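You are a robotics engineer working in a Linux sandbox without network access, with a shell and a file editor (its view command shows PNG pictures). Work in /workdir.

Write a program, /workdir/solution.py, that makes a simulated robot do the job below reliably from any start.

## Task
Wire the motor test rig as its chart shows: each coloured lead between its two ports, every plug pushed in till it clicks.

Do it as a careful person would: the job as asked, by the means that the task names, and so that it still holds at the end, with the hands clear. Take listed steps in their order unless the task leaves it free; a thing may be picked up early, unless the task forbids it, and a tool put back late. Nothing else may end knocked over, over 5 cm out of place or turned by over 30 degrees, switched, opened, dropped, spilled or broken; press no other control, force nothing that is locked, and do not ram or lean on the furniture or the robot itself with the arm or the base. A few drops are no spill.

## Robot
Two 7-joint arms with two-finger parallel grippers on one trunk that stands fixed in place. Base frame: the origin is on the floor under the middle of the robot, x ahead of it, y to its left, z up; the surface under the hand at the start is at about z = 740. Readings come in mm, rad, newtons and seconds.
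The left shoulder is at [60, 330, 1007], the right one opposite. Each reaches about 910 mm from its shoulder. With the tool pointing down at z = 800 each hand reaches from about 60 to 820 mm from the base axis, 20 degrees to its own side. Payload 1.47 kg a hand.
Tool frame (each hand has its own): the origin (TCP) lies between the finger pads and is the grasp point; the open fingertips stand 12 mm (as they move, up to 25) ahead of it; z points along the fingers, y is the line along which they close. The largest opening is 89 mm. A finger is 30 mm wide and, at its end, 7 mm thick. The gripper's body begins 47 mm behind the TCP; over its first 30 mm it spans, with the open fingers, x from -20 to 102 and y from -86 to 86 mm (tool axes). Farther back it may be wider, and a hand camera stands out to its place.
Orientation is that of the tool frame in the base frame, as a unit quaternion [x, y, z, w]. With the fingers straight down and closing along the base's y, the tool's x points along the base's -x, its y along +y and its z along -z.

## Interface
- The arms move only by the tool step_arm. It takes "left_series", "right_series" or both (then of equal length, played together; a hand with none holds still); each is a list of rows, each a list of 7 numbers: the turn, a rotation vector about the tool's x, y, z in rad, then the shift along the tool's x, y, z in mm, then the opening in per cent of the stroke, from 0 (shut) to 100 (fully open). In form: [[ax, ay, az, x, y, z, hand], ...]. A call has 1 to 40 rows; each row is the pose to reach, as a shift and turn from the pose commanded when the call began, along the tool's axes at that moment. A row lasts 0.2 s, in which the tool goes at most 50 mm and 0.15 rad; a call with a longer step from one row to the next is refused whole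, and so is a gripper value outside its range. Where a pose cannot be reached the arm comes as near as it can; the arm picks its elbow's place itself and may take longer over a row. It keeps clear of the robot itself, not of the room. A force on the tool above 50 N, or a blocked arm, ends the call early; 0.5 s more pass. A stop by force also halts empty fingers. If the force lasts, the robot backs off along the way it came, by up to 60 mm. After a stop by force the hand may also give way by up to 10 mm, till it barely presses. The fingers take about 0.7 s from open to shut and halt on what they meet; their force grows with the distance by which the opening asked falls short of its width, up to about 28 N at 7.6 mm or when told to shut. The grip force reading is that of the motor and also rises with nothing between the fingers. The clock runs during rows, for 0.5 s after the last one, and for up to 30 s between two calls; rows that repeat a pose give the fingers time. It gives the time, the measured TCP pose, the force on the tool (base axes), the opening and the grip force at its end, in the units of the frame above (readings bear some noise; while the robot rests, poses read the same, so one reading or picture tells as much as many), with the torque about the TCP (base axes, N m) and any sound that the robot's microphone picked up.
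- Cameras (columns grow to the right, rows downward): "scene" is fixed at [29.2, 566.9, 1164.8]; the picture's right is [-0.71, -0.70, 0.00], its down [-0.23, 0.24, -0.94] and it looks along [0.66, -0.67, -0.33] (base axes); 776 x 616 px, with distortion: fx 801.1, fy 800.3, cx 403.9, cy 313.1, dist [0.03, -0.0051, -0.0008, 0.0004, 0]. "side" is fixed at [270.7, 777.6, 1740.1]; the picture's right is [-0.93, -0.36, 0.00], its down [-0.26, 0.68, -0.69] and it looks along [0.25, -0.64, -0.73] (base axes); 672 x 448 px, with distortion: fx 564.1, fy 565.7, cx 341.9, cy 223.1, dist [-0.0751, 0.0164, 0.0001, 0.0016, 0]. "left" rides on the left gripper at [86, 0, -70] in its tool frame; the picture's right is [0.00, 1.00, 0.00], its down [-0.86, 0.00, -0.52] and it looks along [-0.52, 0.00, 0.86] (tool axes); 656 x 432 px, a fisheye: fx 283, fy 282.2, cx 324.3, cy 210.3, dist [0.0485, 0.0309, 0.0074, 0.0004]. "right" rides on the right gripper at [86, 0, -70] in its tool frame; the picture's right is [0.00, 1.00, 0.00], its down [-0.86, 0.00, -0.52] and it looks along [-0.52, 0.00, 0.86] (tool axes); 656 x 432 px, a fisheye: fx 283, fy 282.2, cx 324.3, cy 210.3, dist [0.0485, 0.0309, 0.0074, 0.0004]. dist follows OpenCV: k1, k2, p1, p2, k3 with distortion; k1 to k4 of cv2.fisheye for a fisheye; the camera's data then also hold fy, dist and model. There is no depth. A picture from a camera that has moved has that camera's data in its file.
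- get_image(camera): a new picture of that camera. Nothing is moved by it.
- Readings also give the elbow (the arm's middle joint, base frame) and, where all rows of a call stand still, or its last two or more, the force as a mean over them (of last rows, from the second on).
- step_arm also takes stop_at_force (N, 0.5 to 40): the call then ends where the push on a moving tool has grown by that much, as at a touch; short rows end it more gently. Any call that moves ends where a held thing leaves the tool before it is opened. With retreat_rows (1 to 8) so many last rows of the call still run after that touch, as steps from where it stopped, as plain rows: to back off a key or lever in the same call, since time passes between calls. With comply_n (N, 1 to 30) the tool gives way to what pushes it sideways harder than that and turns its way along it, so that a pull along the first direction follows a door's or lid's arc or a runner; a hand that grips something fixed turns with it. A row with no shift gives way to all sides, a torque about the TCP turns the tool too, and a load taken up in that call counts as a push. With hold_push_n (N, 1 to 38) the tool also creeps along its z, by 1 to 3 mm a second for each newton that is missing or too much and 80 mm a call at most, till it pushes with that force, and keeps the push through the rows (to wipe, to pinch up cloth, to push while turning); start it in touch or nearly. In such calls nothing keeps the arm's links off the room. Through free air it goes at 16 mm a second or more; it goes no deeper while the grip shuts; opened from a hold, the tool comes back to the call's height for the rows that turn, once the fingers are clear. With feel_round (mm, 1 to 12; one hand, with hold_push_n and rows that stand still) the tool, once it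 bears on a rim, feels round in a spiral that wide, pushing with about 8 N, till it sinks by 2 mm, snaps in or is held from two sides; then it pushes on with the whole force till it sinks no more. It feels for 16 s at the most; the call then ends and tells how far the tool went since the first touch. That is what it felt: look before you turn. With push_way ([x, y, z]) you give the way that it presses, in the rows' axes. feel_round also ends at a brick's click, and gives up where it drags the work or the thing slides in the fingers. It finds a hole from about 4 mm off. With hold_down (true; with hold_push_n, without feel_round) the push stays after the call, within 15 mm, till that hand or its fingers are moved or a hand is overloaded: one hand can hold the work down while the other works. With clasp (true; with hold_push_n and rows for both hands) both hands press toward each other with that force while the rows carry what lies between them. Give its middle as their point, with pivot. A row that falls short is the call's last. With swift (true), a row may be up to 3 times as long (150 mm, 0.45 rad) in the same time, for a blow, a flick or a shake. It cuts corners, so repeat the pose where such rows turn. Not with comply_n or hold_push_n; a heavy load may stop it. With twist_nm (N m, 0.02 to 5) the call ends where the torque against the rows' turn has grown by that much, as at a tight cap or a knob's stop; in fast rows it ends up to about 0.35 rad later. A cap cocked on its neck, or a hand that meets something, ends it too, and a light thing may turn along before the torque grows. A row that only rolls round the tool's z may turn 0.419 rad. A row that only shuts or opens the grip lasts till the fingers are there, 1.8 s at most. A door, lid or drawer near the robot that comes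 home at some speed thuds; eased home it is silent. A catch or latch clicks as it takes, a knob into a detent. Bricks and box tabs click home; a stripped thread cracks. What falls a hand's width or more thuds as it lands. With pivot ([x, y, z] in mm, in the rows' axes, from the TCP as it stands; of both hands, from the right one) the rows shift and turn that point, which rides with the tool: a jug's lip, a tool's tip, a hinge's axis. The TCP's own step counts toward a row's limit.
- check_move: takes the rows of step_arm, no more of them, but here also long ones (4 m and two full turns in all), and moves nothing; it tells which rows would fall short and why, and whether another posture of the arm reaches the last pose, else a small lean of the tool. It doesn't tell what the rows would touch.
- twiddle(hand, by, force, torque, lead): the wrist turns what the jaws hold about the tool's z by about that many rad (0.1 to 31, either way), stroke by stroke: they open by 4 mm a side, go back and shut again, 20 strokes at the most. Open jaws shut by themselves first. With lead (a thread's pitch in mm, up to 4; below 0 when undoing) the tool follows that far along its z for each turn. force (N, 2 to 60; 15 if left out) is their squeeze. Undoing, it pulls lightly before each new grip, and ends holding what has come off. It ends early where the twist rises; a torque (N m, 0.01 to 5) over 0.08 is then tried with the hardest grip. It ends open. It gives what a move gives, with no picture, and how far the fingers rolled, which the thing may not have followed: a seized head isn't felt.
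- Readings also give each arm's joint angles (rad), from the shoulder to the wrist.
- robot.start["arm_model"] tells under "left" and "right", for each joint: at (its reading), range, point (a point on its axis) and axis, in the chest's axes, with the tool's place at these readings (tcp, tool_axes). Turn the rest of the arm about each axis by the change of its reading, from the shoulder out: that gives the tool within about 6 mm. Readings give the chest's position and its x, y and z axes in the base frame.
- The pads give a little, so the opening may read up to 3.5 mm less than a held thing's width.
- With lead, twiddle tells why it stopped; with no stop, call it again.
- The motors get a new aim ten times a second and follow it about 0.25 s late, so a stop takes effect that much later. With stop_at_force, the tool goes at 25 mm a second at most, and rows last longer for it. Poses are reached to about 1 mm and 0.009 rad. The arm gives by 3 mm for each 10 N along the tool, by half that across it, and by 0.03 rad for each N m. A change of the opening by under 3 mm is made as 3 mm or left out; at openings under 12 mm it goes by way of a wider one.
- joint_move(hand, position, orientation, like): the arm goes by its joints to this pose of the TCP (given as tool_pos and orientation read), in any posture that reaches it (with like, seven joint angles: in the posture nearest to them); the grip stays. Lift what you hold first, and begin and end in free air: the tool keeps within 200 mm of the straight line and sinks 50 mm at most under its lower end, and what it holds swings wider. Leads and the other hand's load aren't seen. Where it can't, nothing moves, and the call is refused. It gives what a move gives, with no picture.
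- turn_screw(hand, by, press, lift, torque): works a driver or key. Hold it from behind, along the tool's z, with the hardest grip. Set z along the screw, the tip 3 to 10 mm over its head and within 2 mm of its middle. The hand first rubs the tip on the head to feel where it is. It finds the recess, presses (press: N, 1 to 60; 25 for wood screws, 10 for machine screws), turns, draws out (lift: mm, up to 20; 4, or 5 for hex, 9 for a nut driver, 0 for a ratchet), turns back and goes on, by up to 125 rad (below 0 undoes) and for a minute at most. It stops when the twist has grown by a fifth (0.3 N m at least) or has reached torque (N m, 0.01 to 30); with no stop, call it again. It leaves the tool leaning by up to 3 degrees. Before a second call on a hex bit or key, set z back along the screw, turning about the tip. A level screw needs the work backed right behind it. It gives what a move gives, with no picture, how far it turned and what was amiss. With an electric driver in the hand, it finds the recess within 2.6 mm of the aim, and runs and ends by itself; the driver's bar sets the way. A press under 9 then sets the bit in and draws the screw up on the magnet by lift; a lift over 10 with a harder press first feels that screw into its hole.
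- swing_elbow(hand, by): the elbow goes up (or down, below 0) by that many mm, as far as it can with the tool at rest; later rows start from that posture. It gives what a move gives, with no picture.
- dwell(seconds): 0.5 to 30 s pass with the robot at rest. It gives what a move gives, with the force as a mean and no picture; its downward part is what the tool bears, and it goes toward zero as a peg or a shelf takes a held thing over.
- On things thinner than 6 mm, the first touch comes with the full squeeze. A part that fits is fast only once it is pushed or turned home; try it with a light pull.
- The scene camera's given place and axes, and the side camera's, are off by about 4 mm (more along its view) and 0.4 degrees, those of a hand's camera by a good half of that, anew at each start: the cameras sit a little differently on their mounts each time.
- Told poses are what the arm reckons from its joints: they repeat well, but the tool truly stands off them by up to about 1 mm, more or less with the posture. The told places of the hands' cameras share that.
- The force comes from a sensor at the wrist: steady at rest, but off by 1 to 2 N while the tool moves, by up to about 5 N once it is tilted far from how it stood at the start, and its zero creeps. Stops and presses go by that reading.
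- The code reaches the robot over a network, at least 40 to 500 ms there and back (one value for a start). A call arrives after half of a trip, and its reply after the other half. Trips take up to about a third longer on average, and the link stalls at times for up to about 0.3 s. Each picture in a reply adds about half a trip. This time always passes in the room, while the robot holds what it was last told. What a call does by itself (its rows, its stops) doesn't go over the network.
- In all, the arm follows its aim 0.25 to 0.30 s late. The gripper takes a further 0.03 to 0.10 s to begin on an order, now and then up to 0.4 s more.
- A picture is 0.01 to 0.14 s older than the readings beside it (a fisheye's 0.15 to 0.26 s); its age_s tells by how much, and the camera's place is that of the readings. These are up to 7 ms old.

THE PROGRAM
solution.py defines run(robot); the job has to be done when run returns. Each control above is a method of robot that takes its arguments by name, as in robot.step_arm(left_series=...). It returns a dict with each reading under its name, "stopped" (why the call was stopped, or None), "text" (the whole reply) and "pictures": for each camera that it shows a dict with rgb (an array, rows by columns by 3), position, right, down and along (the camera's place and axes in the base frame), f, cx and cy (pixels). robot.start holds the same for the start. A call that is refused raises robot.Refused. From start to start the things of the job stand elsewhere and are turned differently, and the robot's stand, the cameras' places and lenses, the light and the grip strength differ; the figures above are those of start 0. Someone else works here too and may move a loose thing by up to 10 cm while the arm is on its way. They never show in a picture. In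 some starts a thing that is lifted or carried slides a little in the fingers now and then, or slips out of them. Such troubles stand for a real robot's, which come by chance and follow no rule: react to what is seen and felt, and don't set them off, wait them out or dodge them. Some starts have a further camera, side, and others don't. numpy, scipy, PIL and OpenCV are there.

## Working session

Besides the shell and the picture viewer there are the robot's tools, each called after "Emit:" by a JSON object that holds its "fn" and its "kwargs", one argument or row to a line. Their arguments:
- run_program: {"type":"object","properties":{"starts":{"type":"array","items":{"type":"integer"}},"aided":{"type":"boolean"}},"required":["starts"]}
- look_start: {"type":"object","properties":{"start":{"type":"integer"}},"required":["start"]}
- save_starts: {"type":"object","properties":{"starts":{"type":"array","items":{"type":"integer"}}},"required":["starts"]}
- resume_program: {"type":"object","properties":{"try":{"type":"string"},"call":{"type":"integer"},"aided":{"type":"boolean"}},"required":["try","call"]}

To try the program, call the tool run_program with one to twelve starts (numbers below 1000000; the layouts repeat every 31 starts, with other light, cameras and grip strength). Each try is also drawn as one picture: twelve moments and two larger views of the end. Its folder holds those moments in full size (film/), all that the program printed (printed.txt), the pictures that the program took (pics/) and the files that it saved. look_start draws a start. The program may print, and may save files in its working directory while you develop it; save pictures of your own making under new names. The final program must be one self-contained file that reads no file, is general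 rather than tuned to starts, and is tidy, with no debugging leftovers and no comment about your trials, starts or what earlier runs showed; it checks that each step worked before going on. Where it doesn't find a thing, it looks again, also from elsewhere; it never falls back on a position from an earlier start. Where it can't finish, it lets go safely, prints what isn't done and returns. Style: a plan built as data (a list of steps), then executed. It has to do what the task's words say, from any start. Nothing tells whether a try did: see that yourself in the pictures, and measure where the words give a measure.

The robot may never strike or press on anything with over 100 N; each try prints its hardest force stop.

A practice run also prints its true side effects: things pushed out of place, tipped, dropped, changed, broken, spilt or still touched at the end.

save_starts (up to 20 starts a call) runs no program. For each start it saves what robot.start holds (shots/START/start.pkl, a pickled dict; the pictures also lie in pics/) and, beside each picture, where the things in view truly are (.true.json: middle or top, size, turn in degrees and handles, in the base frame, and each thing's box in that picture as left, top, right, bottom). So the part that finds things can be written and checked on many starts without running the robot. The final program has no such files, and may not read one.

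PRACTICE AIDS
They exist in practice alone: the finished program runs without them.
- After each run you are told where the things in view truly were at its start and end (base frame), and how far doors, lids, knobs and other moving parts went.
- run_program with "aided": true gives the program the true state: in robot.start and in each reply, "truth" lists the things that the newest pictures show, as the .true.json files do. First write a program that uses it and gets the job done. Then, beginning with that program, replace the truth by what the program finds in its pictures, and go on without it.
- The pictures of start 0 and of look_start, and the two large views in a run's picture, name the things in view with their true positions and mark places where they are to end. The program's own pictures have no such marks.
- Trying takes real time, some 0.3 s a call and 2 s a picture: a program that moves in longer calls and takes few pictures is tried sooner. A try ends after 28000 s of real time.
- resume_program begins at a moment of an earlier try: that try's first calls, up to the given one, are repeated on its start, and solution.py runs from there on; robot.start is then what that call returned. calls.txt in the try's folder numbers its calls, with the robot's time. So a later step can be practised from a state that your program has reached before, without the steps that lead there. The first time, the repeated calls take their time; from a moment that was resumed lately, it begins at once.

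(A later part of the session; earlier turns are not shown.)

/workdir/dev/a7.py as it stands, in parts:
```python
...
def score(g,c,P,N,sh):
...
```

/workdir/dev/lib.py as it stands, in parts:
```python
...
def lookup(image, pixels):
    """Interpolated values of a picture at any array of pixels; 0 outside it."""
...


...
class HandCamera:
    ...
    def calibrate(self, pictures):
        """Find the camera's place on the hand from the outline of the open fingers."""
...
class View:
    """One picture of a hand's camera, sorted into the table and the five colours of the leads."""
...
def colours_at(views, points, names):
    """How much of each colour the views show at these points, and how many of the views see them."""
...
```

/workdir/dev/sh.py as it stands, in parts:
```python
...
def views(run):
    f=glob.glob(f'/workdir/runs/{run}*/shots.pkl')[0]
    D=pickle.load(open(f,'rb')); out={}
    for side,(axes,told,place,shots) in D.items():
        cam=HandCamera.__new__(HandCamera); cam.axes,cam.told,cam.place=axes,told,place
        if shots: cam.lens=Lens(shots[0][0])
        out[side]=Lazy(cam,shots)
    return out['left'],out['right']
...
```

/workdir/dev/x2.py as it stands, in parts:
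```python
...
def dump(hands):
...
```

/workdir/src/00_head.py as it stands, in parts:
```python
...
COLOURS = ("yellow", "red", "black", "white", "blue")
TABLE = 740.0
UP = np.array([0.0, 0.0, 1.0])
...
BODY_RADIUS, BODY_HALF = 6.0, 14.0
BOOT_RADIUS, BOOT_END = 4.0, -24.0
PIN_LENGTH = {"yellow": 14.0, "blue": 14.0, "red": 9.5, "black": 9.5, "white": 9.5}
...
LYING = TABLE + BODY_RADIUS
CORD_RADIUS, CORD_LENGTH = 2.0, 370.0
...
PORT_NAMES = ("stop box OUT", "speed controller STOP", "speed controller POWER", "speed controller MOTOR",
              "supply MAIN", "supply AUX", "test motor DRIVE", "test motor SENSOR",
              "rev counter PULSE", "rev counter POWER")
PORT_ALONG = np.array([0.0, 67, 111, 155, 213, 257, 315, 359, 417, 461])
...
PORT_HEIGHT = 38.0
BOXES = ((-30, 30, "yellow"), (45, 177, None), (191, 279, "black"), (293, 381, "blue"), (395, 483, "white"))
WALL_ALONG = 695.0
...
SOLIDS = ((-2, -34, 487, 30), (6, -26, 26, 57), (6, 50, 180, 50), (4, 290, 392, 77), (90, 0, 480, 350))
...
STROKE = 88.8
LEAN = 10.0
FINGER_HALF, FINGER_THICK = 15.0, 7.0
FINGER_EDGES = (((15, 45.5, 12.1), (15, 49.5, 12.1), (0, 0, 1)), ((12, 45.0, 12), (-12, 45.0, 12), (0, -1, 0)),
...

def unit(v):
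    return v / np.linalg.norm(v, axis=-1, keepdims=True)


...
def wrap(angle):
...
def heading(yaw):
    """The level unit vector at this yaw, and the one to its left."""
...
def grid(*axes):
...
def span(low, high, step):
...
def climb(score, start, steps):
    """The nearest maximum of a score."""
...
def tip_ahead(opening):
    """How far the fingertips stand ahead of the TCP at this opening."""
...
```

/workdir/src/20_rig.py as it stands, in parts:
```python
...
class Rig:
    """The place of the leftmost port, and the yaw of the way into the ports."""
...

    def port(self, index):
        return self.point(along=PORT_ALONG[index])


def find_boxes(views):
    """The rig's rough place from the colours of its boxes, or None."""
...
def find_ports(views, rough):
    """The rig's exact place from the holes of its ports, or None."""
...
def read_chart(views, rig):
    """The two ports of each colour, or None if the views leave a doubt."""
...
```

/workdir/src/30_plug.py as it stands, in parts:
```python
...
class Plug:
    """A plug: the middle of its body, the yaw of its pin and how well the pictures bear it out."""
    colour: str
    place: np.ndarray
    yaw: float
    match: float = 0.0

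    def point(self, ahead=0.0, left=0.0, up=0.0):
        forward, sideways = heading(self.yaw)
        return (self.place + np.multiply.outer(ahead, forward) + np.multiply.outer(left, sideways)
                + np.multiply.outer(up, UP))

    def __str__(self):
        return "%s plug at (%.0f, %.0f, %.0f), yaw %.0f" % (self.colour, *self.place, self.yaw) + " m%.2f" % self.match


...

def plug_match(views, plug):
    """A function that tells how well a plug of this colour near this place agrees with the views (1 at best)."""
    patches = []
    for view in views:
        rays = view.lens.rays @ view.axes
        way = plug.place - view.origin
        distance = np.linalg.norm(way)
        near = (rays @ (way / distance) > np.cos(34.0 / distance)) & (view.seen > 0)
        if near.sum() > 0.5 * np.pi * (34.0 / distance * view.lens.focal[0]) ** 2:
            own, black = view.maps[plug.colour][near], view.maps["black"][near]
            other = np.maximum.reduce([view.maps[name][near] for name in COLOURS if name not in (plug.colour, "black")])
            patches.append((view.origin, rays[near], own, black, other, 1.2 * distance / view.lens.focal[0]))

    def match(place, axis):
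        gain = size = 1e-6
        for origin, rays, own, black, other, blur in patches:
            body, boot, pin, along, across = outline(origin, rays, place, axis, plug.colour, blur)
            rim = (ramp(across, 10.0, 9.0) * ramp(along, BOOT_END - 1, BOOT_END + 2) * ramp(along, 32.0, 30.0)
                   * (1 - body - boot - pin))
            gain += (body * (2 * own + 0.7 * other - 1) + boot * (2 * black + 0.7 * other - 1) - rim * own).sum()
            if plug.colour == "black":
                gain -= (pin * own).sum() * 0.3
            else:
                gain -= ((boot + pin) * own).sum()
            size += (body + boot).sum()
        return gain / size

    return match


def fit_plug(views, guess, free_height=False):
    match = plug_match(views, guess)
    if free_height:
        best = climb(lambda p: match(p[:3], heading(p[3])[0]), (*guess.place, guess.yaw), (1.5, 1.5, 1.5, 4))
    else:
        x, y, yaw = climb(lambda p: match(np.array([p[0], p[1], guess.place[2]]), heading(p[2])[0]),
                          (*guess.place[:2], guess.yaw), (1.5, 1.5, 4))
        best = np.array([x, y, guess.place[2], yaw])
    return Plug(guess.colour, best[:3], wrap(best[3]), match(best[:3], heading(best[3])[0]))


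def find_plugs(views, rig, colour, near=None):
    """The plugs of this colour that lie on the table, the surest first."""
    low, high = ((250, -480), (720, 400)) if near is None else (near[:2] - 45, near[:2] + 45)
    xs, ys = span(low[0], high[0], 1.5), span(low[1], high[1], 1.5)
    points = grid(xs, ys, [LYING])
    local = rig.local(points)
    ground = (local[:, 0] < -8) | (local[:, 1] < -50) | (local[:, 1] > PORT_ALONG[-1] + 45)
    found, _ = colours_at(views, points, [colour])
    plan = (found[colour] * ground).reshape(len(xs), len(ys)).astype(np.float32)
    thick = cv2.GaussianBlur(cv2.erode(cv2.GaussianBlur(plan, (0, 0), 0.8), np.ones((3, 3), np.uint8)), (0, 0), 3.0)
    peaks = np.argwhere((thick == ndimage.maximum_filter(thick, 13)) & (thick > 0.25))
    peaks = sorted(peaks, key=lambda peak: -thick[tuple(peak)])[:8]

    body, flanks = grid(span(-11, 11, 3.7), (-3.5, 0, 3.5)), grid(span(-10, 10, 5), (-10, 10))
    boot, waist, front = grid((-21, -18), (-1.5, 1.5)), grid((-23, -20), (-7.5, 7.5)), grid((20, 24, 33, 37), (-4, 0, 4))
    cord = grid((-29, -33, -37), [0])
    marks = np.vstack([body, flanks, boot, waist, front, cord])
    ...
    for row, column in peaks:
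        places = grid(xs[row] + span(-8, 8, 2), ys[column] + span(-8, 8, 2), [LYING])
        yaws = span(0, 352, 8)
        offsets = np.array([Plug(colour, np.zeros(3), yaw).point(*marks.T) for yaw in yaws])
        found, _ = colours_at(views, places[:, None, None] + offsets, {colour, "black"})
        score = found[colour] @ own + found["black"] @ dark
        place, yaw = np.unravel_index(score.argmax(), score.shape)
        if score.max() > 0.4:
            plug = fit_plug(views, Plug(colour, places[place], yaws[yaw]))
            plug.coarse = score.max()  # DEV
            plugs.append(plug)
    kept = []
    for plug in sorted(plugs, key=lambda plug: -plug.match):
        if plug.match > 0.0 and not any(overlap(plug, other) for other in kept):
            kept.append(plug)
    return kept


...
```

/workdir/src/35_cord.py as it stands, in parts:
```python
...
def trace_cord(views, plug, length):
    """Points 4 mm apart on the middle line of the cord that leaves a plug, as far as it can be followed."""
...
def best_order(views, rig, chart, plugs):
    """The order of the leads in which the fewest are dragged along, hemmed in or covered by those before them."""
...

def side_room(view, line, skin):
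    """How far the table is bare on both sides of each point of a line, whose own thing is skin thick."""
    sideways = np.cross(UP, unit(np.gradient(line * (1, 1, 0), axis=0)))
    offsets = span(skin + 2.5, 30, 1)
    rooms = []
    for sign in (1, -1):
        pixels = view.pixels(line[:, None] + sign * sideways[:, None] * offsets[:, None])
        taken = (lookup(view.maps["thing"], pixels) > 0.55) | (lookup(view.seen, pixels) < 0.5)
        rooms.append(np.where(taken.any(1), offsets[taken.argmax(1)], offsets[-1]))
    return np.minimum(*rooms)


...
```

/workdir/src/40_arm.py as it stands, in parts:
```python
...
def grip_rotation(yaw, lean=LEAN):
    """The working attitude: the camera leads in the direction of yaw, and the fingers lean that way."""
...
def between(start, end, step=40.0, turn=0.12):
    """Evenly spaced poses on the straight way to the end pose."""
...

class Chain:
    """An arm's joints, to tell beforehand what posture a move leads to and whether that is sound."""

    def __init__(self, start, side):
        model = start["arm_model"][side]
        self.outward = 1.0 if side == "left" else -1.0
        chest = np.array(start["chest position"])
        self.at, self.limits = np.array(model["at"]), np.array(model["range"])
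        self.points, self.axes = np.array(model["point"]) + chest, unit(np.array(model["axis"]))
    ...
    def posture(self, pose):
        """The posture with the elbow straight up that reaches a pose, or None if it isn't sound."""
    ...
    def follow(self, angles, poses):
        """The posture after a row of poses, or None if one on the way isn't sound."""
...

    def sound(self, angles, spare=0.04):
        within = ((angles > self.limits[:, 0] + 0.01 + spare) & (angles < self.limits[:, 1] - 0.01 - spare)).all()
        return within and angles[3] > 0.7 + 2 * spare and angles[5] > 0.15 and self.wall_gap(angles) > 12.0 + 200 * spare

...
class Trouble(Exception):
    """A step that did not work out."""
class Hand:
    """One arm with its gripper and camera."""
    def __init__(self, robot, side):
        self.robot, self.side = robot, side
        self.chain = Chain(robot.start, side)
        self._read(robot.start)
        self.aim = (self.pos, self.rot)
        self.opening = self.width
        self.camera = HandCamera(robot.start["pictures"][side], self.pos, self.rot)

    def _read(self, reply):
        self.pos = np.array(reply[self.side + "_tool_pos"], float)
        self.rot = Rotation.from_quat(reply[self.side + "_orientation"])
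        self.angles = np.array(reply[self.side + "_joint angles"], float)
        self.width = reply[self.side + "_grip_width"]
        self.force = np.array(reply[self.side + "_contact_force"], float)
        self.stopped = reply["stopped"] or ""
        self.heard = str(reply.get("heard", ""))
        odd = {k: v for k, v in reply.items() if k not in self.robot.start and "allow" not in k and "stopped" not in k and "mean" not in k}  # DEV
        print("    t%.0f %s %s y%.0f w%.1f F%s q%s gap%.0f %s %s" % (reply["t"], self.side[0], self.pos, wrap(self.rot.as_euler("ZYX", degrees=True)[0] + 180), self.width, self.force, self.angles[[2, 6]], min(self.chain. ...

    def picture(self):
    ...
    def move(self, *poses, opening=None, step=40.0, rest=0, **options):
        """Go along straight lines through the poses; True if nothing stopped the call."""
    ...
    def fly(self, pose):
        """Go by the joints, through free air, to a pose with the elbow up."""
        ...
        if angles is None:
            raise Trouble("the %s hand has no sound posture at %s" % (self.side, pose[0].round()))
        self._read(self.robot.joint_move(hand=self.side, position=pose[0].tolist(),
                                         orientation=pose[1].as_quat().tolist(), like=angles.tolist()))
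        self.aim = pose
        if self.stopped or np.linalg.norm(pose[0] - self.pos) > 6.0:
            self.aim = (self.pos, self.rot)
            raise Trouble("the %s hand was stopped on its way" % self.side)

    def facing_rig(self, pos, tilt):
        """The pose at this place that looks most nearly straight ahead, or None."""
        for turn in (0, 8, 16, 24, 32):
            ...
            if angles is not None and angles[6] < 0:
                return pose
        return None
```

View /workdir/view/s.png

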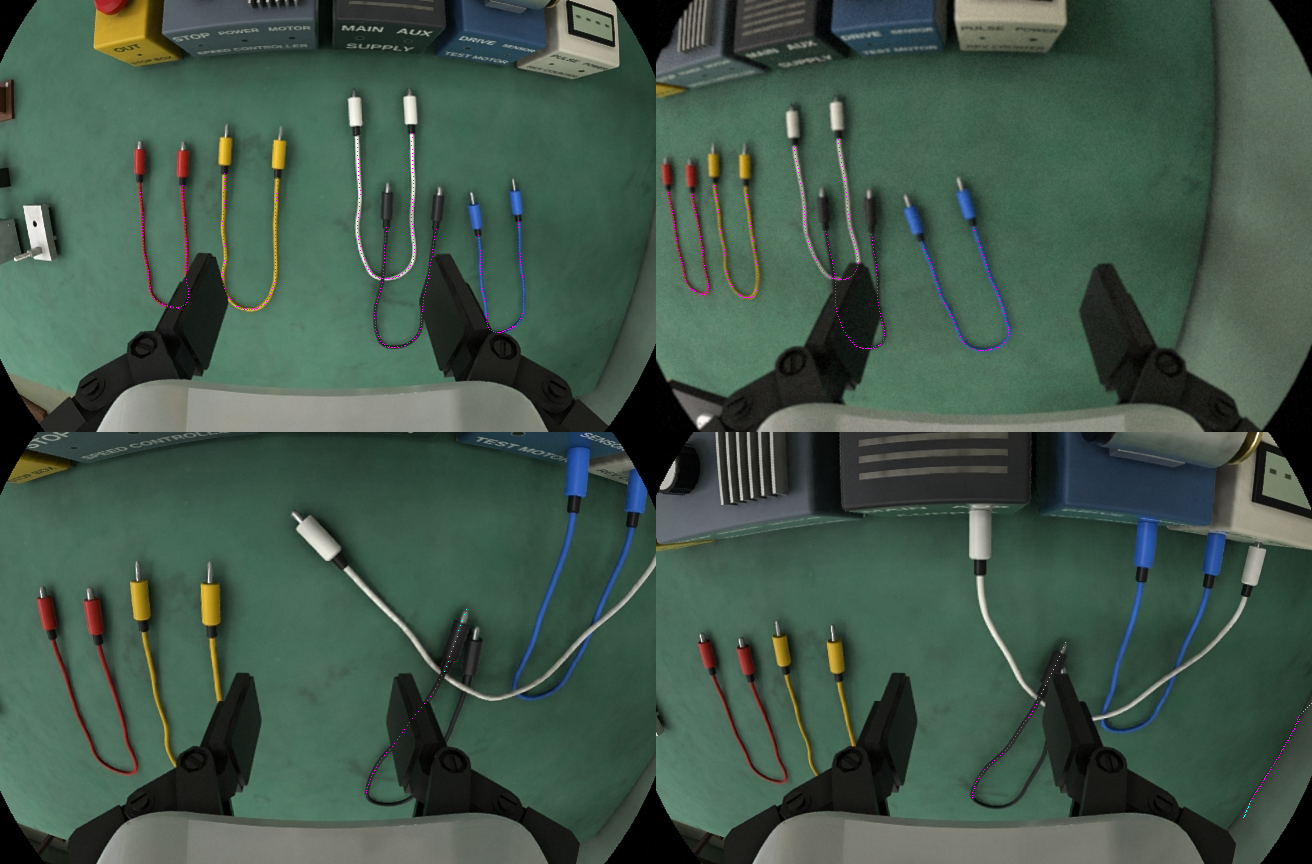

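```bash
cd /workdir; python - <<'E'
s=open('src/30_plug.py').read()
s=s.replace('''    match: float = 0.0

    def point''','''    match: float = 0.0
    room: float = np.inf

    def point''')
s=s.replace('''def plug_match(views, plug):''','''def plug_match(views, rig, plug):''')
s=s.replace('''        if near.sum() > 0.5 * np.pi * (34.0 / distance * view.lens.focal[0]) ** 2:
''','''        ground = view.origin + rays[near] * ((TABLE - view.origin[2]) / np.minimum(rays[near][:, 2:], -1e-3))
        near[near] = rig.off_boxes(ground, 1.0)
        if near.sum() > 0.3 * np.pi * (34.0 / distance * view.lens.focal[0]) ** 2:
''')
s=s.replace("gain = size = 1e-6","gain, size = 0.0, 1e-6")
s=s.replace('''        return gain / size
''','''        return gain / max(size, least)
''')
s=s.replace('''    patches = []
    for view in views:
        rays = view.lens.rays @ view.axes''','''    patches, least = [], 1.0
    for view in views:
        rays = view.lens.rays @ view.axes''')
s=s.replace('''1.2 * distance / view.lens.focal[0]))
''','''1.2 * distance / view.lens.focal[0]))
            least += 200.0 * (view.lens.focal[0] / distance) ** 2
''')
s=s.replace("gain, size = 0.0, 1e-6","gain = size = 0.0")
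a=s.index("def fit_plug("); b=s.index("def find_plugs(")
s=s[:a]+'''def fit_plug(views, rig, guess):
    match = plug_match(views, rig, guess)
    x, y, yaw = climb(lambda p: match(np.array([p[0], p[1], guess.place[2]]), heading(p[2])[0]),
                      (*guess.place[:2], guess.yaw), (1.5, 1.5, 4))
    place = np.array([x, y, guess.place[2]])
    return Plug(guess.colour, place, wrap(yaw), match(place, heading(yaw)[0]))


def plug_in_port(view, rig, port, colour):
    """The plug that stands in a port as a view from above shows it, or None."""
    home = Plug(colour, rig.point(-BODY_HALF, PORT_ALONG[port]), rig.yaw)
    match, inward = plug_match([view], rig, home), heading(rig.yaw)[0]
    places = home.point(*grid(span(-12, 3, 1.5), (-2, 0, 2)).T)
    plug = fit_plug([view], rig, Plug(colour, max(places, key=lambda place: match(place, inward)), rig.yaw))
    depth, along, _ = rig.local(plug.place)
    print("  port", port, plug, "gap %.1f side %.1f" % (-BODY_HALF - depth, along - PORT_ALONG[port]))  # DEV
    inside = depth > -BODY_HALF - PIN_LENGTH[colour] and abs(along - PORT_ALONG[port]) < 5.0
    return plug if plug.match > 0.25 and inside and abs(wrap(plug.yaw - rig.yaw)) < 15.0 else None


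'''+s[b:]
s=s.replace('''def find_plugs(views, rig, colour, near=None):''','''def find_plugs(views, rig, colour):''')
s=s.replace('''    low, high = ((250, -480), (720, 400)) if near is None else (near[:2] - 45, near[:2] + 45)
    xs, ys = span(low[0], high[0], 1.5), span(low[1], high[1], 1.5)
    points = grid(xs, ys, [LYING])
    local = rig.local(points)
    ground = (local[:, 0] < -8) | (local[:, 1] < -50) | (local[:, 1] > PORT_ALONG[-1] + 45)
    found, _ = colours_at(views, points, [colour])
    plan = (found[colour] * ground)''','''    xs, ys = rig.origin[0] + span(-440, 30, 1.5), rig.origin[1] - span(-165, WALL_ALONG - 30, 1.5)
    points = grid(xs, ys, [LYING])
    found, _ = colours_at(views, points, [colour])
    plan = (found[colour] * rig.off_boxes(points, 5.0))''')
s=s.replace("plug = fit_plug(views, Plug(colour, places[place], yaws[yaw]))\n            plug.coarse = score.max()  # DEV\n            plugs.append(plug)","plugs.append(fit_plug(views, rig, Plug(colour, places[place], yaws[yaw])))")
s=s.replace("if plug.match > 0.0 and not any","if plug.match > 0.15 and not any")
open('src/30_plug.py','w').write(s)

s=open('src/20_rig.py').read()
s=s.replace('''    def port(self, index):
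        return self.point(along=PORT_ALONG[index])
''','''    def off_boxes(self, points, margin):
        depth, along, _ = np.moveaxis(self.local(points), -1, 0)
        return (depth < -margin) | (along < BOXES[0][0] - 30.0) | (along > BOXES[-1][1] + 30.0)
''')
open('src/20_rig.py','w').write(s)

s=open('src/35_cord.py').read()
a=s.index("def side_room("); 
s=s[:a]+'''def side_room(view, line, radius):
    """How far the table is bare on both sides of each point on the middle line of a thing of this radius."""
    sideways = np.cross(UP, unit(np.gradient(line * (1, 1, 0), axis=0)))
    offsets = span(4.5, 30, 0.5)
    rooms = []
    for sign in (1, -1):
        pixels = view.pixels(line[:, None] + sign * sideways[:, None] * offsets[:, None])
        taken = (lookup(view.maps["thing"], pixels) > 0.55) | (lookup(view.seen, pixels) < 0.5)
        taken &= offsets >= np.reshape(radius, (-1, 1)) + 2.5
        rooms.append(np.where(taken.any(1), offsets[taken.argmax(1)], offsets[-1]))
    return np.minimum(*rooms)


def open_ground(view, plug, cord, points):
    """How far these points are from all that the view shows, leaving out one plug and its cord."""
    cell, flat = 1.5, points.reshape(-1, 3)[:, :2]
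    low, high = flat.min(0) - 40.0, flat.max(0) + 40.0
    xs, ys = span(low[0], high[0], cell), span(low[1], high[1], cell)
    taken = lookup(view.maps["thing"], view.pixels(grid(xs, ys, [LYING]))) > 0.55
    taken = taken.reshape(len(xs), len(ys)).astype(np.uint8)
    for line, radius in ((plug.point(span(BOOT_END, 26, 5)), BODY_RADIUS), (cord, CORD_RADIUS)):
        corners = np.round((line[:, 1::-1] - low[::-1]) / cell).astype(np.int32)
        cv2.polylines(taken, [corners], False, 0, int(2 * (radius + 3.0) / cell))
    taken = cv2.morphologyEx(taken, cv2.MORPH_OPEN, np.ones((2, 2), np.uint8))
    gaps = np.minimum(cell * cv2.distanceTransform(1 - taken, cv2.DIST_L2, 3), 40.0)
    return lookup(gaps, (points[..., 1::-1] - low[::-1]) / cell)


'''
open('src/35_cord.py','w').write(s)

s=open('src/40_arm.py').read()
s=s.replace('''class Chain:''','''def raised(pose, height):
    return np.r_[pose[0][:2], height], pose[1]


def shifted(pose, shift):
    return pose[0] + shift, pose[1]


def hand_points(pose, opening):
    """Points on the outside of the fingers, their links, the gripper's body and the camera."""
    half, tip = opening / 2, tip_ahead(opening)
    points = np.vstack([grid((-FINGER_HALF, FINGER_HALF), [half + FINGER_THICK], (tip, tip - 18, tip - 35)),
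                        grid((-12, 12), [half + 24], (tip - 38, tip - 55)),
                        grid((-24, 24), (0, 30, 52 + 0.8 * half), (-42, -75)),
                        grid((70, 88, 106), (0, 16), (-58, -90))])
    return pose[0] + pose[1].apply(np.vstack([points, points * (1, -1, 1)]))


class Chain:''')
s=s.replace('''    def sound(self, angles, spare=0.04):''','''    def allows(self, first, *poses):
        """Whether the arm can take up the first pose and go on in straight lines through the others."""
        angles, path = self.posture(first), [first]
        for pose in poses:
            path += between(path[-1], pose, 60.0, 0.3)
        return angles is not None and self.follow(angles, path[1:]) is not None

    def sound(self, angles, spare=0.04):''')
s=s.replace('''        self._read(self.robot.joint_move(hand=self.side, position=pose[0].tolist(),
                                         orientation=pose[1].as_quat().tolist(), like=angles.tolist()))
''','''        try:
            self._read(self.robot.joint_move(hand=self.side, position=pose[0].tolist(),
                                             orientation=pose[1].as_quat().tolist(), like=angles.tolist()))
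        except self.robot.Refused as refusal:
            raise Trouble("the %s hand's move was refused: %s" % (self.side, refusal)) from None
''')
s=s.replace('''        self.opening = self.width
''','''        self.opening = self.width
        self.rig = self.rest = None
''')
s=s.replace('''    def facing_rig(self, pos, tilt):
        """The pose at this place that looks most nearly straight ahead, or None."""''','''    def facing_rig(self, pos, tilt):
        """The pose at this place whose camera looks most nearly straight ahead."""''')
s=s.replace('''                return pose
        return None
''','''                return pose
        raise Trouble("the %s hand cannot look ahead from %s" % (self.side, pos.round()))

    def above(self, place, height=LOOK_HEIGHT):
        """The pose whose camera is straight above a place."""
        rot = grip_rotation(0.0, 15.0)
        return np.r_[(place - rot.apply(self.camera.place))[:2], height], rot
''')
s=s.replace("wrap(self.rot.as_euler(\"ZYX\", degrees=True)[0] + 180)","self.rot.as_euler(\"ZYX\", degrees=True)[0]")
s=s.replace("self.stopped[:80]","self.stopped[self.stopped.find(':') + 1:][:90]")
open('src/40_arm.py','w').write(s)

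s=open('src/00_head.py').read()
s=s.replace('''LEAN = 10.0
''','')
s=s.replace('''

def unit(v):''','''
# How it works: the fingers' lean, the TCP behind a held body's middle, and the TCP's heights.
LEAN, GRIP_BACK = 10.0, 7.5
CARRY_HEIGHT, LOOK_HEIGHT, REST_HEIGHT = 838.0, 850.0, 950.0
PLUG_ROOM, CORD_ROOM = 17.0, 15.0


def unit(v):''',1)
open('src/00_head.py','w').write(s)
E
cat > src/50_job.py <<'E'
# ---------------------------------------------------------------- the job
def table_pose(place, yaw, lean):
    """The pose over a place in which the fingertips just touch the table."""
    tilt = np.radians(lean)
    return np.r_[place[:2], TABLE + tip_ahead(20.0) * np.cos(tilt) + FINGER_HALF * np.sin(tilt)], grip_rotation(yaw, lean)


def plug_pose(plug):
    return table_pose(plug.point(-GRIP_BACK), plug.yaw, LEAN)


def port_pose(rig, port, colour, gap):
    """The pose that holds a plug with the tip of its pin this far from a port."""
    place = rig.point(-gap - PIN_LENGTH[colour] - BODY_HALF - GRIP_BACK, PORT_ALONG[port])
    return shifted(table_pose(place, rig.yaw, LEAN), UP * (PORT_HEIGHT - BODY_RADIUS))


class Job:
    """What is known of the bench, and the steps of the work."""

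    def __init__(self, robot):
        self.left, self.right = self.hands = Hand(robot, "left"), Hand(robot, "right")
        self.start_pictures = robot.start["pictures"]
        self.rig = self.chart = self.order = None
        self.chart_views, self.overviews = [], []
        self.loose = {colour: [] for colour in COLOURS}
        self.standing = {}
        self.clicked = set()
        self.tugged = []

    # ------------------------------------------------------------ moving about
    def park(self, hand):
        if hand.rest is not None and np.linalg.norm(hand.pos - hand.rest[0]) > 10.0:
            hand.fly(hand.rest)

    def bring(self, hand, pose):
        """Take the other hand out of the way and this one to a pose in free air."""
        self.park(self.right if hand is self.left else self.left)
        hand.fly(pose)

    def nearer_first(self, place):
        return sorted(self.hands, key=lambda hand: -hand.chain.outward * place[1])

    def clear(self, pose, opening):
        """Whether the hand keeps off the rig and the plugs that stand in it."""
        depth, along, height = self.rig.local(hand_points(pose, opening)).T
        solids = SOLIDS + tuple((BOOT_END - BODY_HALF - 4, PORT_ALONG[port] - 10, PORT_ALONG[port] + 10, 9)
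                                for port in self.standing)
        return not any(((depth > front) & (along > first) & (along < last) & (height < top)).any()
                       for front, first, last, top in solids)

    def let_go(self):
        """Open any hand that is down at the work or shut, and raise it."""
        for hand in self.hands:
            if hand.opening < 20.0:
                hand.move(opening=20.0, rest=1)
            if hand.pos[2] < CARRY_HEIGHT - 5.0:
                hand.move(raised(hand.aim, LOOK_HEIGHT), step=20.0)
            if hand.opening < STROKE - 2.0:
                back = min(0.0, self.rig.origin[0] - 60.0 - hand.pos[0])
                hand.move(shifted(hand.aim, np.array([back, 0.0, 8.0])), opening=STROKE)

    # ------------------------------------------------------------ looking
    def find_rig(self):
        """Find the rig roughly, from where the hands start or else from further places."""
        views = []
        for hand in self.hands:
            hand.camera.calibrate([self.start_pictures[hand.side]])
            views.append(View(hand.camera, self.start_pictures[hand.side], hand.width))
        self.rig = find_boxes(views)
        for y in (180.0, 60.0, 280.0):
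            if self.rig is None:
                self.left.fly(self.left.facing_rig(np.array([540.0, y, 940.0]), 20.0))
                views.append(self.left.view())
                self.rig = find_boxes(views[2:])
        if self.rig is None:
            raise Trouble("the rig is nowhere to be seen")
        wall = self.right.chain.wall = self.rig.point(along=WALL_ALONG)[1]
        self.left.rest = np.array([500.0, 330.0, REST_HEIGHT]), grip_rotation(0.0)
        self.right.rest = np.array([500.0, max(wall + 195.0, -360.0), REST_HEIGHT]), grip_rotation(0.0)

    def survey(self, side):
        """Measure the ports as one hand sees them, and take its pictures of the chart and the leads."""
        hand, alongs = (self.left, (50.0, 180.0)) if side == "left" else (self.right, (414.0, 284.0))
        pictures = []

        def snap(pose):
            self.bring(hand, pose)
            pictures.append(hand.picture())

        for along in alongs:
            snap(hand.facing_rig(self.rig.point(-85.0, along, 95.0), 28.0))
        snap(hand.facing_rig(self.rig.point(-85.0, alongs[1], 185.0), 48.0))
        for along in alongs[::-1]:
            snap((self.rig.point(-165.0, along, 150.0), grip_rotation(0.0, 20.0)))
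        hand.camera.calibrate(pictures)
        views = [View(hand.camera, picture, hand.width) for picture in pictures]
        hand.rig = find_ports(views[:2], self.rig)
        for along in (np.mean(alongs), alongs[0] + 20.0):
            if hand.rig is None:
                self.bring(hand, hand.facing_rig(self.rig.point(-110.0, along, 85.0), 32.0))
                views.append(hand.view())
                hand.rig = find_ports(views[:2] + views[5:], self.rig)
        if hand.rig is None:
            raise Trouble("the %s hand does not see the ports" % side)
        hand.rig.origin[2] = TABLE + PORT_HEIGHT
        self.chart_views.append(views[2])
        self.overviews += views[3:5]

    def study(self):
        """Read the chart, find the leads and settle their order."""
        self.rig = Rig((self.left.rig.origin + self.right.rig.origin) / 2, (self.left.rig.yaw + self.right.rig.yaw) / 2)
        self.chart = read_chart(self.chart_views, self.rig)
        for hand, along in ((self.right, 350.0), (self.left, 110.0), (self.left, 220.0)):
            if self.chart is None:
                self.bring(hand, hand.facing_rig(self.rig.point(-70.0, along, 195.0), 45.0))
                self.chart_views.append(hand.view())
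                self.chart = read_chart(self.chart_views, self.rig)
        if self.chart is None:
            raise Trouble("the chart cannot be read")
        for colour in COLOURS:
            self.note_plugs(self.overviews, colour)
        self.order = best_order(self.overviews, self.rig, self.chart, self.loose)
        print(self.order)  # DEV

    def note_plugs(self, views, colour):
        """Bring what is known of a lead's loose plugs up to date."""
        found = find_plugs(views, self.rig, colour)
        for port, view in itertools.product(self.standing, views):
            ray = self.rig.point(-BODY_HALF, PORT_ALONG[port]) - view.origin
            shadow = view.origin + ray * (LYING - view.origin[2]) / ray[2]
            found = [plug for plug in found if self.standing[port] != colour or np.linalg.norm(plug.place - shadow) > 14.0]
        for plug in found:
            view = min(views, key=lambda view: np.linalg.norm(view.origin - plug.place))
            plug.room = side_room(view, plug.point(span(-20, 13, 3)), BODY_RADIUS).min()
        unseen = [plug for plug in self.loose[colour]
                  if colours_at(views, plug.point(span(-40, 40, 20)), [])[1].min() < 0.5
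                  and all(np.linalg.norm(plug.place - other.place) > 25.0 for other in found)]
        self.loose[colour] = (found + unseen)[:2 - list(self.standing.values()).count(colour)]
        print("  see", [str(p) + " r%.0f" % p.room for p in found], "unseen", len(unseen))  # DEV

    def search(self, colour):
        """Look the bench over from several places till a loose plug of this colour shows."""
        alongs = [np.mean(PORT_ALONG[list(self.chart[colour])]), 230.0, 70.0, 390.0, -60.0, 500.0]
        for depth, along in itertools.product((-90.0, -220.0, -30.0), alongs):
            place = self.rig.point(depth, along)
            for hand in self.nearer_first(place)[:1]:
                if hand.chain.allows(hand.above(place, 880.0)):
                    self.bring(hand, hand.above(place, 880.0))
                    self.note_plugs([hand.view()], colour)
            if self.loose[colour]:
                return
        raise Trouble("no loose %s plug is to be seen" % colour)

    def look_at_ports(self, hand, ports):
        """See from above which plugs stand in these ports; the gap that each leaves to its box."""
        self.bring(hand, hand.above(hand.rig.point(-25.0, np.mean(PORT_ALONG[list(ports)]))))
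        view, gaps = hand.view(), {}
        for port in ports:
            colour = next(colour for colour in COLOURS if port in self.chart[colour])
            plug = plug_in_port(view, hand.rig, port, colour)
            if plug is None:
                self.standing.pop(port, None)
                self.clicked.discard(port)
            else:
                self.standing[port] = colour
                gaps[port] = -BODY_HALF - hand.rig.local(plug.place)[0]
                if gaps[port] > 3.0:
                    self.clicked.discard(port)
        return view, gaps

    # ------------------------------------------------------------ choosing
    def can_wire(self, hand, plug, port):
        """Whether a hand can take a plug as it lies to a port."""
        grasp, ready = plug_pose(plug), port_pose(hand.rig, port, plug.colour, 5.0)
        home = port_pose(hand.rig, port, plug.colour, -PIN_LENGTH[plug.colour] - 4.0)
        return self.clear(grasp, 24.0) and hand.chain.allows(
            raised(grasp, CARRY_HEIGHT), grasp, raised(grasp, CARRY_HEIGHT), raised(ready, CARRY_HEIGHT), ready, home)

    def hand_for(self, plug, port):
        middle = (plug.place + 2 * self.rig.point(along=PORT_ALONG[port])) / 3
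        return next((hand for hand in self.nearer_first(middle) if self.can_wire(hand, plug, port)), None)

    def next_pair(self, colour):
        """A loose plug and its port: left to left and right to right, first on the side that the lead moves to."""
        plugs = sorted(self.loose[colour], key=lambda plug: -plug.place[1])
        ports = [port for port in self.chart[colour] if port not in self.standing]
        offsets = [self.rig.local(plug.place)[1] for plug in plugs]
        if len(plugs) < len(ports):
            return plugs[0], min(ports, key=lambda port: abs(PORT_ALONG[port] - offsets[0]))
        pairs = list(zip(plugs, ports))
        if np.mean(PORT_ALONG[ports]) > np.mean(offsets):
            pairs.reverse()
        return min(pairs, key=lambda pair: pair[0].room < PLUG_ROOM or self.hand_for(*pair) is None)

    def plan_tug(self, hand, view, plug, port):
        """Where to take a plug's cord and where to draw it, so that the plug comes to lie free and in reach."""
        cord = trace_cord([view], plug, 170.0)
        line = np.vstack([plug.point(np.array([-16.0, -20.0])), cord])
        rooms = side_room(view, line, np.r_[BODY_RADIUS, [BOOT_RADIUS] * 2, [CORD_RADIUS] * (len(line) - 3)])
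        spots = []
        for index in range(4, len(line) - 4):
            room = rooms[index - 4:index + 5].min()
            tried = sum(np.linalg.norm(line[index] - place) < 12.0 for place in self.tugged)
            spots.append((4.0 * index + 30.0 * max(0.0, CORD_ROOM - room) - 2.0 * min(room, 20.0) + 80.0 * tried, index, room))
        anchors = [self.rig.point(BOOT_END - BODY_HALF, PORT_ALONG[other]) for other in self.chart[plug.colour]
                   if other in self.standing]
        for _, index, room in sorted(spots)[::2][:6]:
            spot, toward = line[index - 3:index + 4].mean(0), line[index - 4] - line[index + 4]
            yaw, near = np.degrees(np.arctan2(toward[1], toward[0])), index < 11
            forward, sideways = heading(yaw)
            moves = grid(span(-40 if near else 20, 160, 10), span(-140, 140, 10), (0, 40, -40, 80, -80) if near else [0])
            moves = moves[(np.hypot(moves[:, 0], moves[:, 1]) >= 20.0) & (near | (abs(moves[:, 1]) <= 0.5 * moves[:, 0]))]
            targets = spot - moves[:, :1] * forward + moves[:, 1:2] * sideways
            turns = Rotation.from_euler("z", moves[:, 2:], degrees=True).as_matrix()
            bodies = targets[:, None] + np.einsum("mij,kj->mki", turns, plug.point(span(-24, 24, 8)) - spot)
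            gaps = open_ground(view, plug, cord, bodies).min(1)
            depth, along, _ = self.rig.local(bodies[:, 3]).T
            cost = (np.hypot(np.where(moves[:, 0] < 0, 3.0, 1.0) * moves[:, 0], 1.5 * moves[:, 1]) + abs(moves[:, 2])
                    + 12.0 * np.maximum(27.0 - gaps, 0.0) + 0.5 * np.maximum(abs(wrap(plug.yaw + moves[:, 2])) - 60.0, 0.0))
            possible = (depth < -55.0) & (depth > -330.0) & (along > -90.0) & (along < PORT_ALONG[-1] + 70.0)
            for anchor in anchors:
                possible &= np.linalg.norm(targets - anchor, axis=1) < CORD_LENGTH - 4.0 * index - 30.0
            opening = 2 * np.clip((room - FINGER_THICK + BOOT_RADIUS) / 2, 6.5, 11.0)
            for half_turn in sorted((0.0, 180.0), key=lambda turn: abs(wrap(yaw + turn))):
                grasp = table_pose(spot, yaw + half_turn, 0.0)
                if not (self.clear(grasp, opening) and hand.chain.allows(raised(grasp, LOOK_HEIGHT), grasp)):
                    continue
                for choice in [k for k in np.argsort(cost) if possible[k]][:250]:
                    end = table_pose(targets[choice], yaw + half_turn + moves[choice, 2], 0.0)
                    landed = Plug(plug.colour, bodies[choice, 3], wrap(plug.yaw + moves[choice, 2]))
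                    if self.clear(end, 20.0) and self.hand_for(landed, port) and hand.chain.allows(grasp, end):
                        print("  tug index %d room %.0f move %s gap %.0f to" % (index, room, moves[choice], gaps[choice]), landed)  # DEV
                        return grasp, opening, end
        raise Trouble("there is no way to draw the %s free" % plug)

    # ------------------------------------------------------------ handling
    def touch_down(self, hand, pose):
        """Lower the fingertips onto the table; how far above it they stop."""
        hand.move(shifted(pose, 17.0 * UP), step=25.0)
        if not hand.stopped:
            hand.move(*(shifted(pose, height * UP) for height in (13, 9, 6, 4, 2.5, 1.5, 0.5, -0.5, -1.5)), stop_at_force=3.0)
        return hand.pos[2] - pose[0][2]

    def reach_down(self, hand, pose, opening):
        self.bring(hand, raised(pose, LOOK_HEIGHT))
        hand.opening = opening
        hand.move(raised(pose, LOOK_HEIGHT - 15.0), rest=3)
        return self.touch_down(hand, pose)

    def tug(self, hand, view, plug, port):
        """Draw a plug out into the open by its cord."""
        grasp, opening, end = self.plan_tug(hand, view, plug, port)
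        self.tugged.append(grasp[0] - UP * (grasp[0][2] - LYING))
        if self.reach_down(hand, grasp, opening) > 14.0:
            raise Trouble("something is in the way of the %s cord" % plug.colour)
        hand.move(opening=0.0, rest=1)
        if hand.move(shifted(grasp, 14.0 * UP), step=5.0) and hand.width > 1.0:
            if hand.move(shifted(end, 14.0 * UP), shifted(end, 4.0 * UP), step=5.0, stop_at_force=4.0):
                plug.place = end[0] + (end[1] * grasp[1].inv()).apply(plug.place - grasp[0])
        self.let_go()

    def pick(self, hand, plug):
        """Take a plug off the table by its body."""
        grasp = plug_pose(plug)
        opening = min(plug.room - FINGER_THICK + BODY_RADIUS, 24.0)
        if self.reach_down(hand, grasp, opening) > 2.0:
            raise Trouble("the fingers met something beside the %s" % plug)
        hand.move(opening=0.0, rest=1)
        if abs(hand.width - 2 * BODY_RADIUS) > 1.6:
            raise Trouble("the fingers did not close on the %s" % plug)
        hand.view()  # DEV
        lifted = shifted(grasp, 14.0 * UP - 8.0 * heading(plug.yaw)[0])
        if not hand.move(lifted, raised(lifted, CARRY_HEIGHT), step=12.0):
            raise Trouble("the %s plug did not come along" % plug.colour)

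    def lay_down(self, hand, plug):
        """Put a held plug back where it lay."""
        grasp = plug_pose(plug)
        if hand.move(raised(hand.aim, CARRY_HEIGHT), raised(grasp, CARRY_HEIGHT), step=20.0):
            self.touch_down(hand, shifted(grasp, 2.0 * UP))
        self.let_go()

    def press(self, hand, port, colour, force, feel):
        """Push the held plug at its port, feeling for the hole; True at the click."""
        inward = heading(hand.rig.yaw)[0]
        tip = hand.rig.point(along=PORT_ALONG[port]) - port_pose(hand.rig, port, colour, 0.0)[0]
        way, pivot = hand.aim[1].inv().apply([inward, tip]).tolist()
        hand.move(rest=12, hold_push_n=force, feel_round=feel, push_way=way, pivot=pivot)
        if "snap" in hand.heard:
            self.clicked.add(port)
        print("  press", force, feel, "entered %.1f" % self.entered(hand, port, colour), hand.rot.as_euler("ZXY", degrees=True))  # DEV
        return port in self.clicked

    def entered(self, hand, port, colour):
        """How far the held plug's pin stands past the face of the box."""
        return (hand.pos - port_pose(hand.rig, port, colour, 0.0)[0]) @ heading(hand.rig.yaw)[0]

    def plug_in(self, hand, plug, port):
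        """Take a loose plug to its port and push it home."""
        colour = plug.colour
        self.pick(hand, plug)
        ready = port_pose(hand.rig, port, colour, 6.0)
        if not hand.move(raised(port_pose(hand.rig, port, colour, 25.0), CARRY_HEIGHT), step=20.0):
            raise Trouble("the %s plug was lost on its way" % colour)
        hand.view()  # DEV
        for force, feel in ((30.0, 4.0), (38.0, 7.0)):
            if not hand.move(shifted(ready, 14.0 * UP * (hand.pos[2] > ready[0][2] + 14.0)), ready, step=12.0, rest=1):
                raise Trouble("the %s plug was lost before its port" % colour)
            if self.press(hand, port, colour, force, feel) or self.entered(hand, port, colour) > 4.0:
                break
        else:
            hand.move(port_pose(hand.rig, port, colour, 20.0), step=6.0)
            self.lay_down(hand, plug)
            raise Trouble("the %s plug did not find the %s port" % (colour, PORT_NAMES[port]))
        if port not in self.clicked:
            self.press(hand, port, colour, 38.0, 2.0)
        self.loose[colour] = [other for other in self.loose[colour] if other is not plug]
        self.let_go()
        self.note_plugs([self.look_at_ports(hand, [port])[0]], colour)

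    def push_home(self, port):
        """Take hold of a plug that stands in its port without having clicked, and push again."""
        colour = self.standing[port]
        hand = self.nearer_first(self.rig.point(along=PORT_ALONG[port]))[0]
        gap = self.look_at_ports(hand, [port])[1].get(port)
        if gap is None:
            return
        grasp = port_pose(hand.rig, port, colour, gap - PIN_LENGTH[colour] + 2.0)
        self.bring(hand, raised(grasp, LOOK_HEIGHT))
        hand.move(raised(grasp, CARRY_HEIGHT), opening=22.0, rest=3)
        if not hand.move(grasp, step=5.0, stop_at_force=3.0):
            raise Trouble("the fingers met something at the %s port" % PORT_NAMES[port])
        hand.move(opening=0.0, rest=1)
        firm = abs(hand.width - 2 * BODY_RADIUS) < 1.6
        self.press(hand, port, colour, 38.0, 2.0)
        self.let_go()
        if firm and self.look_at_ports(hand, [port])[1].get(port, np.inf) < 1.5:
            self.clicked.add(port)

    def advance(self, colour, careful):
        """Do the next thing that a lead needs; if careful, its plug is first drawn to a new place."""
        for port in self.chart[colour]:
            if port in self.standing and port not in self.clicked:
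                return self.push_home(port)
        if not self.loose[colour]:
            self.search(colour)
        plug, port = self.next_pair(colour)
        place = plug.point(-15.0)
        hands = [self.hand_for(plug, port)] + self.nearer_first(place)
        hand = next((hand for hand in hands if hand and hand.chain.allows(hand.above(place))), None)
        if hand is None:
            raise Trouble("the %s is out of reach" % plug)
        self.bring(hand, hand.above(place))
        view = hand.view()
        self.note_plugs([view], colour)
        if not self.loose[colour]:
            return None
        plug, port = self.next_pair(colour)
        able = self.can_wire(hand, plug, port)
        print("  next", plug, "port", port, hand.side, "able", able)  # DEV
        if np.linalg.norm((plug.point(-15.0) - place)[:2]) > 35.0 or not able and self.hand_for(plug, port):
            return None
        if able and plug.room >= PLUG_ROOM and not careful:
            return self.plug_in(hand, plug, port)
        return self.tug(hand, view, plug, port)

    def wire(self, colour):
        """Plug in both ends of a lead."""
        mishaps = 0
        for _ in range(16):
            if set(self.chart[colour]) <= self.clicked:
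                return
            try:
                careful, mishaps = mishaps == 2, mishaps % 2
                self.advance(colour, careful)
            except Trouble as trouble:
                print("Trying again:", trouble)
                mishaps += 1
                self.let_go()
        if not set(self.chart[colour]) <= self.clicked:
            raise Trouble("the %s lead is not in yet" % colour)

    def inspect(self):
        """See that every plug still stands fully in its port."""
        for ports in ((0, 1), (2, 3), (4, 5), (6, 7), (8, 9)):
            hand = self.nearer_first(self.rig.point(along=np.mean(PORT_ALONG[list(ports)])))[0]
            self.look_at_ports(hand, ports)

    def withdraw(self):
        self.let_go()
        for hand in self.hands:
            self.park(hand)

    def open_leads(self):
        return [colour for colour in self.order if not set(self.chart[colour]) <= self.clicked]


# ---------------------------------------------------------------- the plan
PREPARATION = [("find_rig",), ("survey", "left"), ("survey", "right"), ("study",)]
ROUNDS = 3


def wiring_plan(job):
    return [("wire", colour) for colour in job.open_leads()] + [("inspect",)]


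def execute(job, plan, go_on=False):
    """Carry out a list of steps; True if all of them worked."""
    worked = True
    for name, *arguments in plan:
        print("==", name, arguments)  # DEV
        try:
            getattr(job, name)(*arguments)
        except (Trouble, job.left.robot.Refused) as trouble:
            print("%s: %s" % (" ".join([name, *arguments]), trouble))
            worked = False
            if not go_on:
                break
    return worked


def run(robot):
    np.set_printoptions(precision=1, suppress=True, linewidth=170)  # DEV
    job = Job(robot)
    import atexit, pickle  # DEV
    try:  # DEV
        return work(job)  # DEV
    finally:  # DEV
        pickle.dump({h.side: (h.camera.axes, h.camera.told, h.camera.place, h.shots) for h in job.hands}, open("shots.pkl", "wb"))  # DEV
def work(job):  # DEV
    if not execute(job, PREPARATION):
        execute(job, [("withdraw",)])
        print("Not done: no lead is plugged in.")
        return
    for _ in range(ROUNDS):
        if job.open_leads():
            execute(job, wiring_plan(job), go_on=True)
    execute(job, [("withdraw",)])
    for colour in job.open_leads():
        print("Not done: the %s lead, from %s to %s." % (colour, *(PORT_NAMES[port] for port in job.chart[colour])))
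    if not job.open_leads():
        print("All five leads are plugged in as the chart shows.")
E
python dev/build.py dev; cat > dev/b4.py <<'E'
from sh import *
L,R=views('007')
rig=Rig(np.array([705,205,778.]),0.)
for S in (L,R):
    print(find_ports(S[0:2],rig))
for S,k,ports in ((L,9,((5,'white'),(7,'blue'),(9,'white'),(4,'red'),(6,'black'))),(L,14,((0,'yellow'),(1,'yellow'))),(L,19,((0,'yellow'),(1,'yellow'),(2,'red'))),(R,9,((8,'blue'),(7,'blue'))),(R,14,((7,'blue'),(8,'blue'))),(R,19,((9,'white'),(8,'blue')))):
    v=S[k]
    for p,c in ports: plug_in_port(v,rig,p,c)
V=L[3:5]+R[3:5]
for c in COLOURS: print([str(p) for p in find_plugs(V,rig,c)])
for k in (5,10,15):
  for S in (L,R):
    v=S[k]; print([str(p)+' r%.0f'%side_room(v,p.point(span(-20,13,3)),6).min() for c in COLOURS for p in find_plugs([v],rig,c)])
E
cd dev; python b4.py
```

```text
  holes [0.8  0.79 0.77 0.41 0.66 0.76 0.72 0.47 0.38 0.24] Rig(origin=array([704.31, 205.74, 777.9 ]), yaw=np.float64(-0.040407232330599736))
Rig(origin=array([704.31, 205.74, 777.9 ]), yaw=np.float64(-0.040407232330599736))
  holes [0.06 0.12 0.55 0.37 0.47 0.46 0.6  0.25 0.7  0.76] Rig(origin=array([702.77, 204.26, 777.04]), yaw=np.float64(-0.0959378068662316))
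Rig(origin=array([702.77, 204.26, 777.04]), yaw=np.float64(-0.0959378068662316))
  port 5 white plug at (690, -52, 778), yaw 1 m0.76 gap 0.6 side 0.3
  port 7 blue plug at (690, -155, 778), yaw 1 m0.73 gap 0.8 side 1.5
  port 9 white plug at (686, -255, 778), yaw -1 m0.47 gap 4.7 side -0.8
  port 4 red plug at (679, -10, 778), yaw 0 m-1.00 gap 12.0 side 2.0
  port 6 black plug at (679, -112, 778), yaw 0 m-1.00 gap 12.0 side 2.0
  port 0 yellow plug at (690, 205, 778), yaw -0 m0.76 gap 1.1 side 0.0
  port 1 yellow plug at (679, 136, 778), yaw 0 m-1.00 gap 12.0 side 2.0
  port 0 yellow plug at (690, 204, 778), yaw -0 m0.70 gap 0.9 side 0.6
  port 1 yellow plug at (690, 138, 778), yaw 0 m0.75 gap 1.0 side 0.2
  port 2 red plug at (679, 92, 778), yaw 0 m-1.00 gap 12.0 side 2.0
  port 8 blue plug at (692, -213, 778), yaw 1 m0.72 gap -0.8 side 1.5
  port 7 blue plug at (679, -156, 778), yaw 0 m-1.00 gap 12.0 side 2.0
  port 7 blue plug at (692, -157, 778), yaw 0 m0.72 gap -0.8 side 2.8
  port 8 blue plug at (691, -214, 778), yaw 1 m0.72 gap -0.0 side 1.6
  port 9 white plug at (687, -258, 778), yaw 0 m0.73 gap 3.8 side 1.6
  port 8 blue plug at (691, -214, 778), yaw 0 m0.69 gap -0.2 side 1.9
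['yellow plug at (599, 67, 746), yaw -4 m0.54', 'yellow plug at (604, 123, 746), yaw -4 m0.51']
['red plug at (593, 172, 746), yaw -4 m0.52', 'red plug at (598, 228, 746), yaw -4 m0.46']
['black plug at (548, -42, 746), yaw -0 m0.61', 'black plug at (546, -98, 746), yaw -2 m0.59']
['white plug at (645, -64, 746), yaw 5 m0.61', 'white plug at (641, -8, 746), yaw 5 m0.59']
['blue plug at (536, -144, 746), yaw 18 m0.57', 'blue plug at (553, -198, 746), yaw 17 m0.55']
['yellow plug at (598, 67, 746), yaw -4 m0.70 r30', 'yellow plug at (603, 123, 746), yaw -6 m0.62 r30', 'red plug at (592, 172, 746), yaw -4 m0.49 r8', 'red plug at (596, 227, 746), yaw -3 m0.35 r8', 'black plug at (572, -101, 746), yaw -11 m0.55 r8', 'white plug at (638, -5, 746), yaw 44 m0.70 r30', 'blue plug at (698, -187, 746), yaw 7 m0.65 r8']
['black plug at (549, -43, 746), yaw -1 m0.44 r20', 'black plug at (546, -99, 746), yaw -2 m0.42 r20', 'blue plug at (553, -199, 746), yaw 17 m0.72 r30', 'blue plug at (537, -145, 746), yaw 17 m0.69 r30']
['yellow plug at (598, 67, 746), yaw -4 m0.76 r30', 'yellow plug at (603, 123, 746), yaw -4 m0.75 r30', 'red plug at (592, 172, 746), yaw -5 m0.75 r30', 'red plug at (597, 228, 746), yaw -4 m0.69 r8', 'black plug at (584, -117, 746), yaw 11 m0.67 r8']
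['yellow plug at (599, 65, 746), yaw -8 m0.33 r8', 'black plug at (548, -43, 746), yaw -1 m0.59 r22', 'black plug at (546, -99, 746), yaw -2 m0.56 r8', 'blue plug at (540, -134, 746), yaw 66 m0.77 r30']
['yellow plug at (603, 68, 746), yaw -42 m0.76 r30', 'red plug at (592, 172, 746), yaw -5 m0.69 r8', 'black plug at (590, -115, 746), yaw 0 m0.58 r8', 'black plug at (567, -119, 746), yaw -40 m0.16 r8']
['yellow plug at (600, 66, 746), yaw -5 m0.60 r8', 'yellow plug at (605, 122, 746), yaw -6 m0.53 r8', 'red plug at (599, 228, 746), yaw 6 m0.40 r8', 'red plug at (594, 171, 746), yaw -1 m0.38 r8', 'black plug at (549, -43, 746), yaw 0 m0.58 r24', 'black plug at (547, -98, 746), yaw -1 m0.46 r13', 'white plug at (646, -65, 746), yaw 4 m0.74 r30', 'white plug at (642, -9, 746), yaw 5 m0.66 r8', 'blue plug at (698, -176, 746), yaw 7 m0.65 r8', 'blue plug at (698, -245, 746), yaw 13 m0.64 r8']
```

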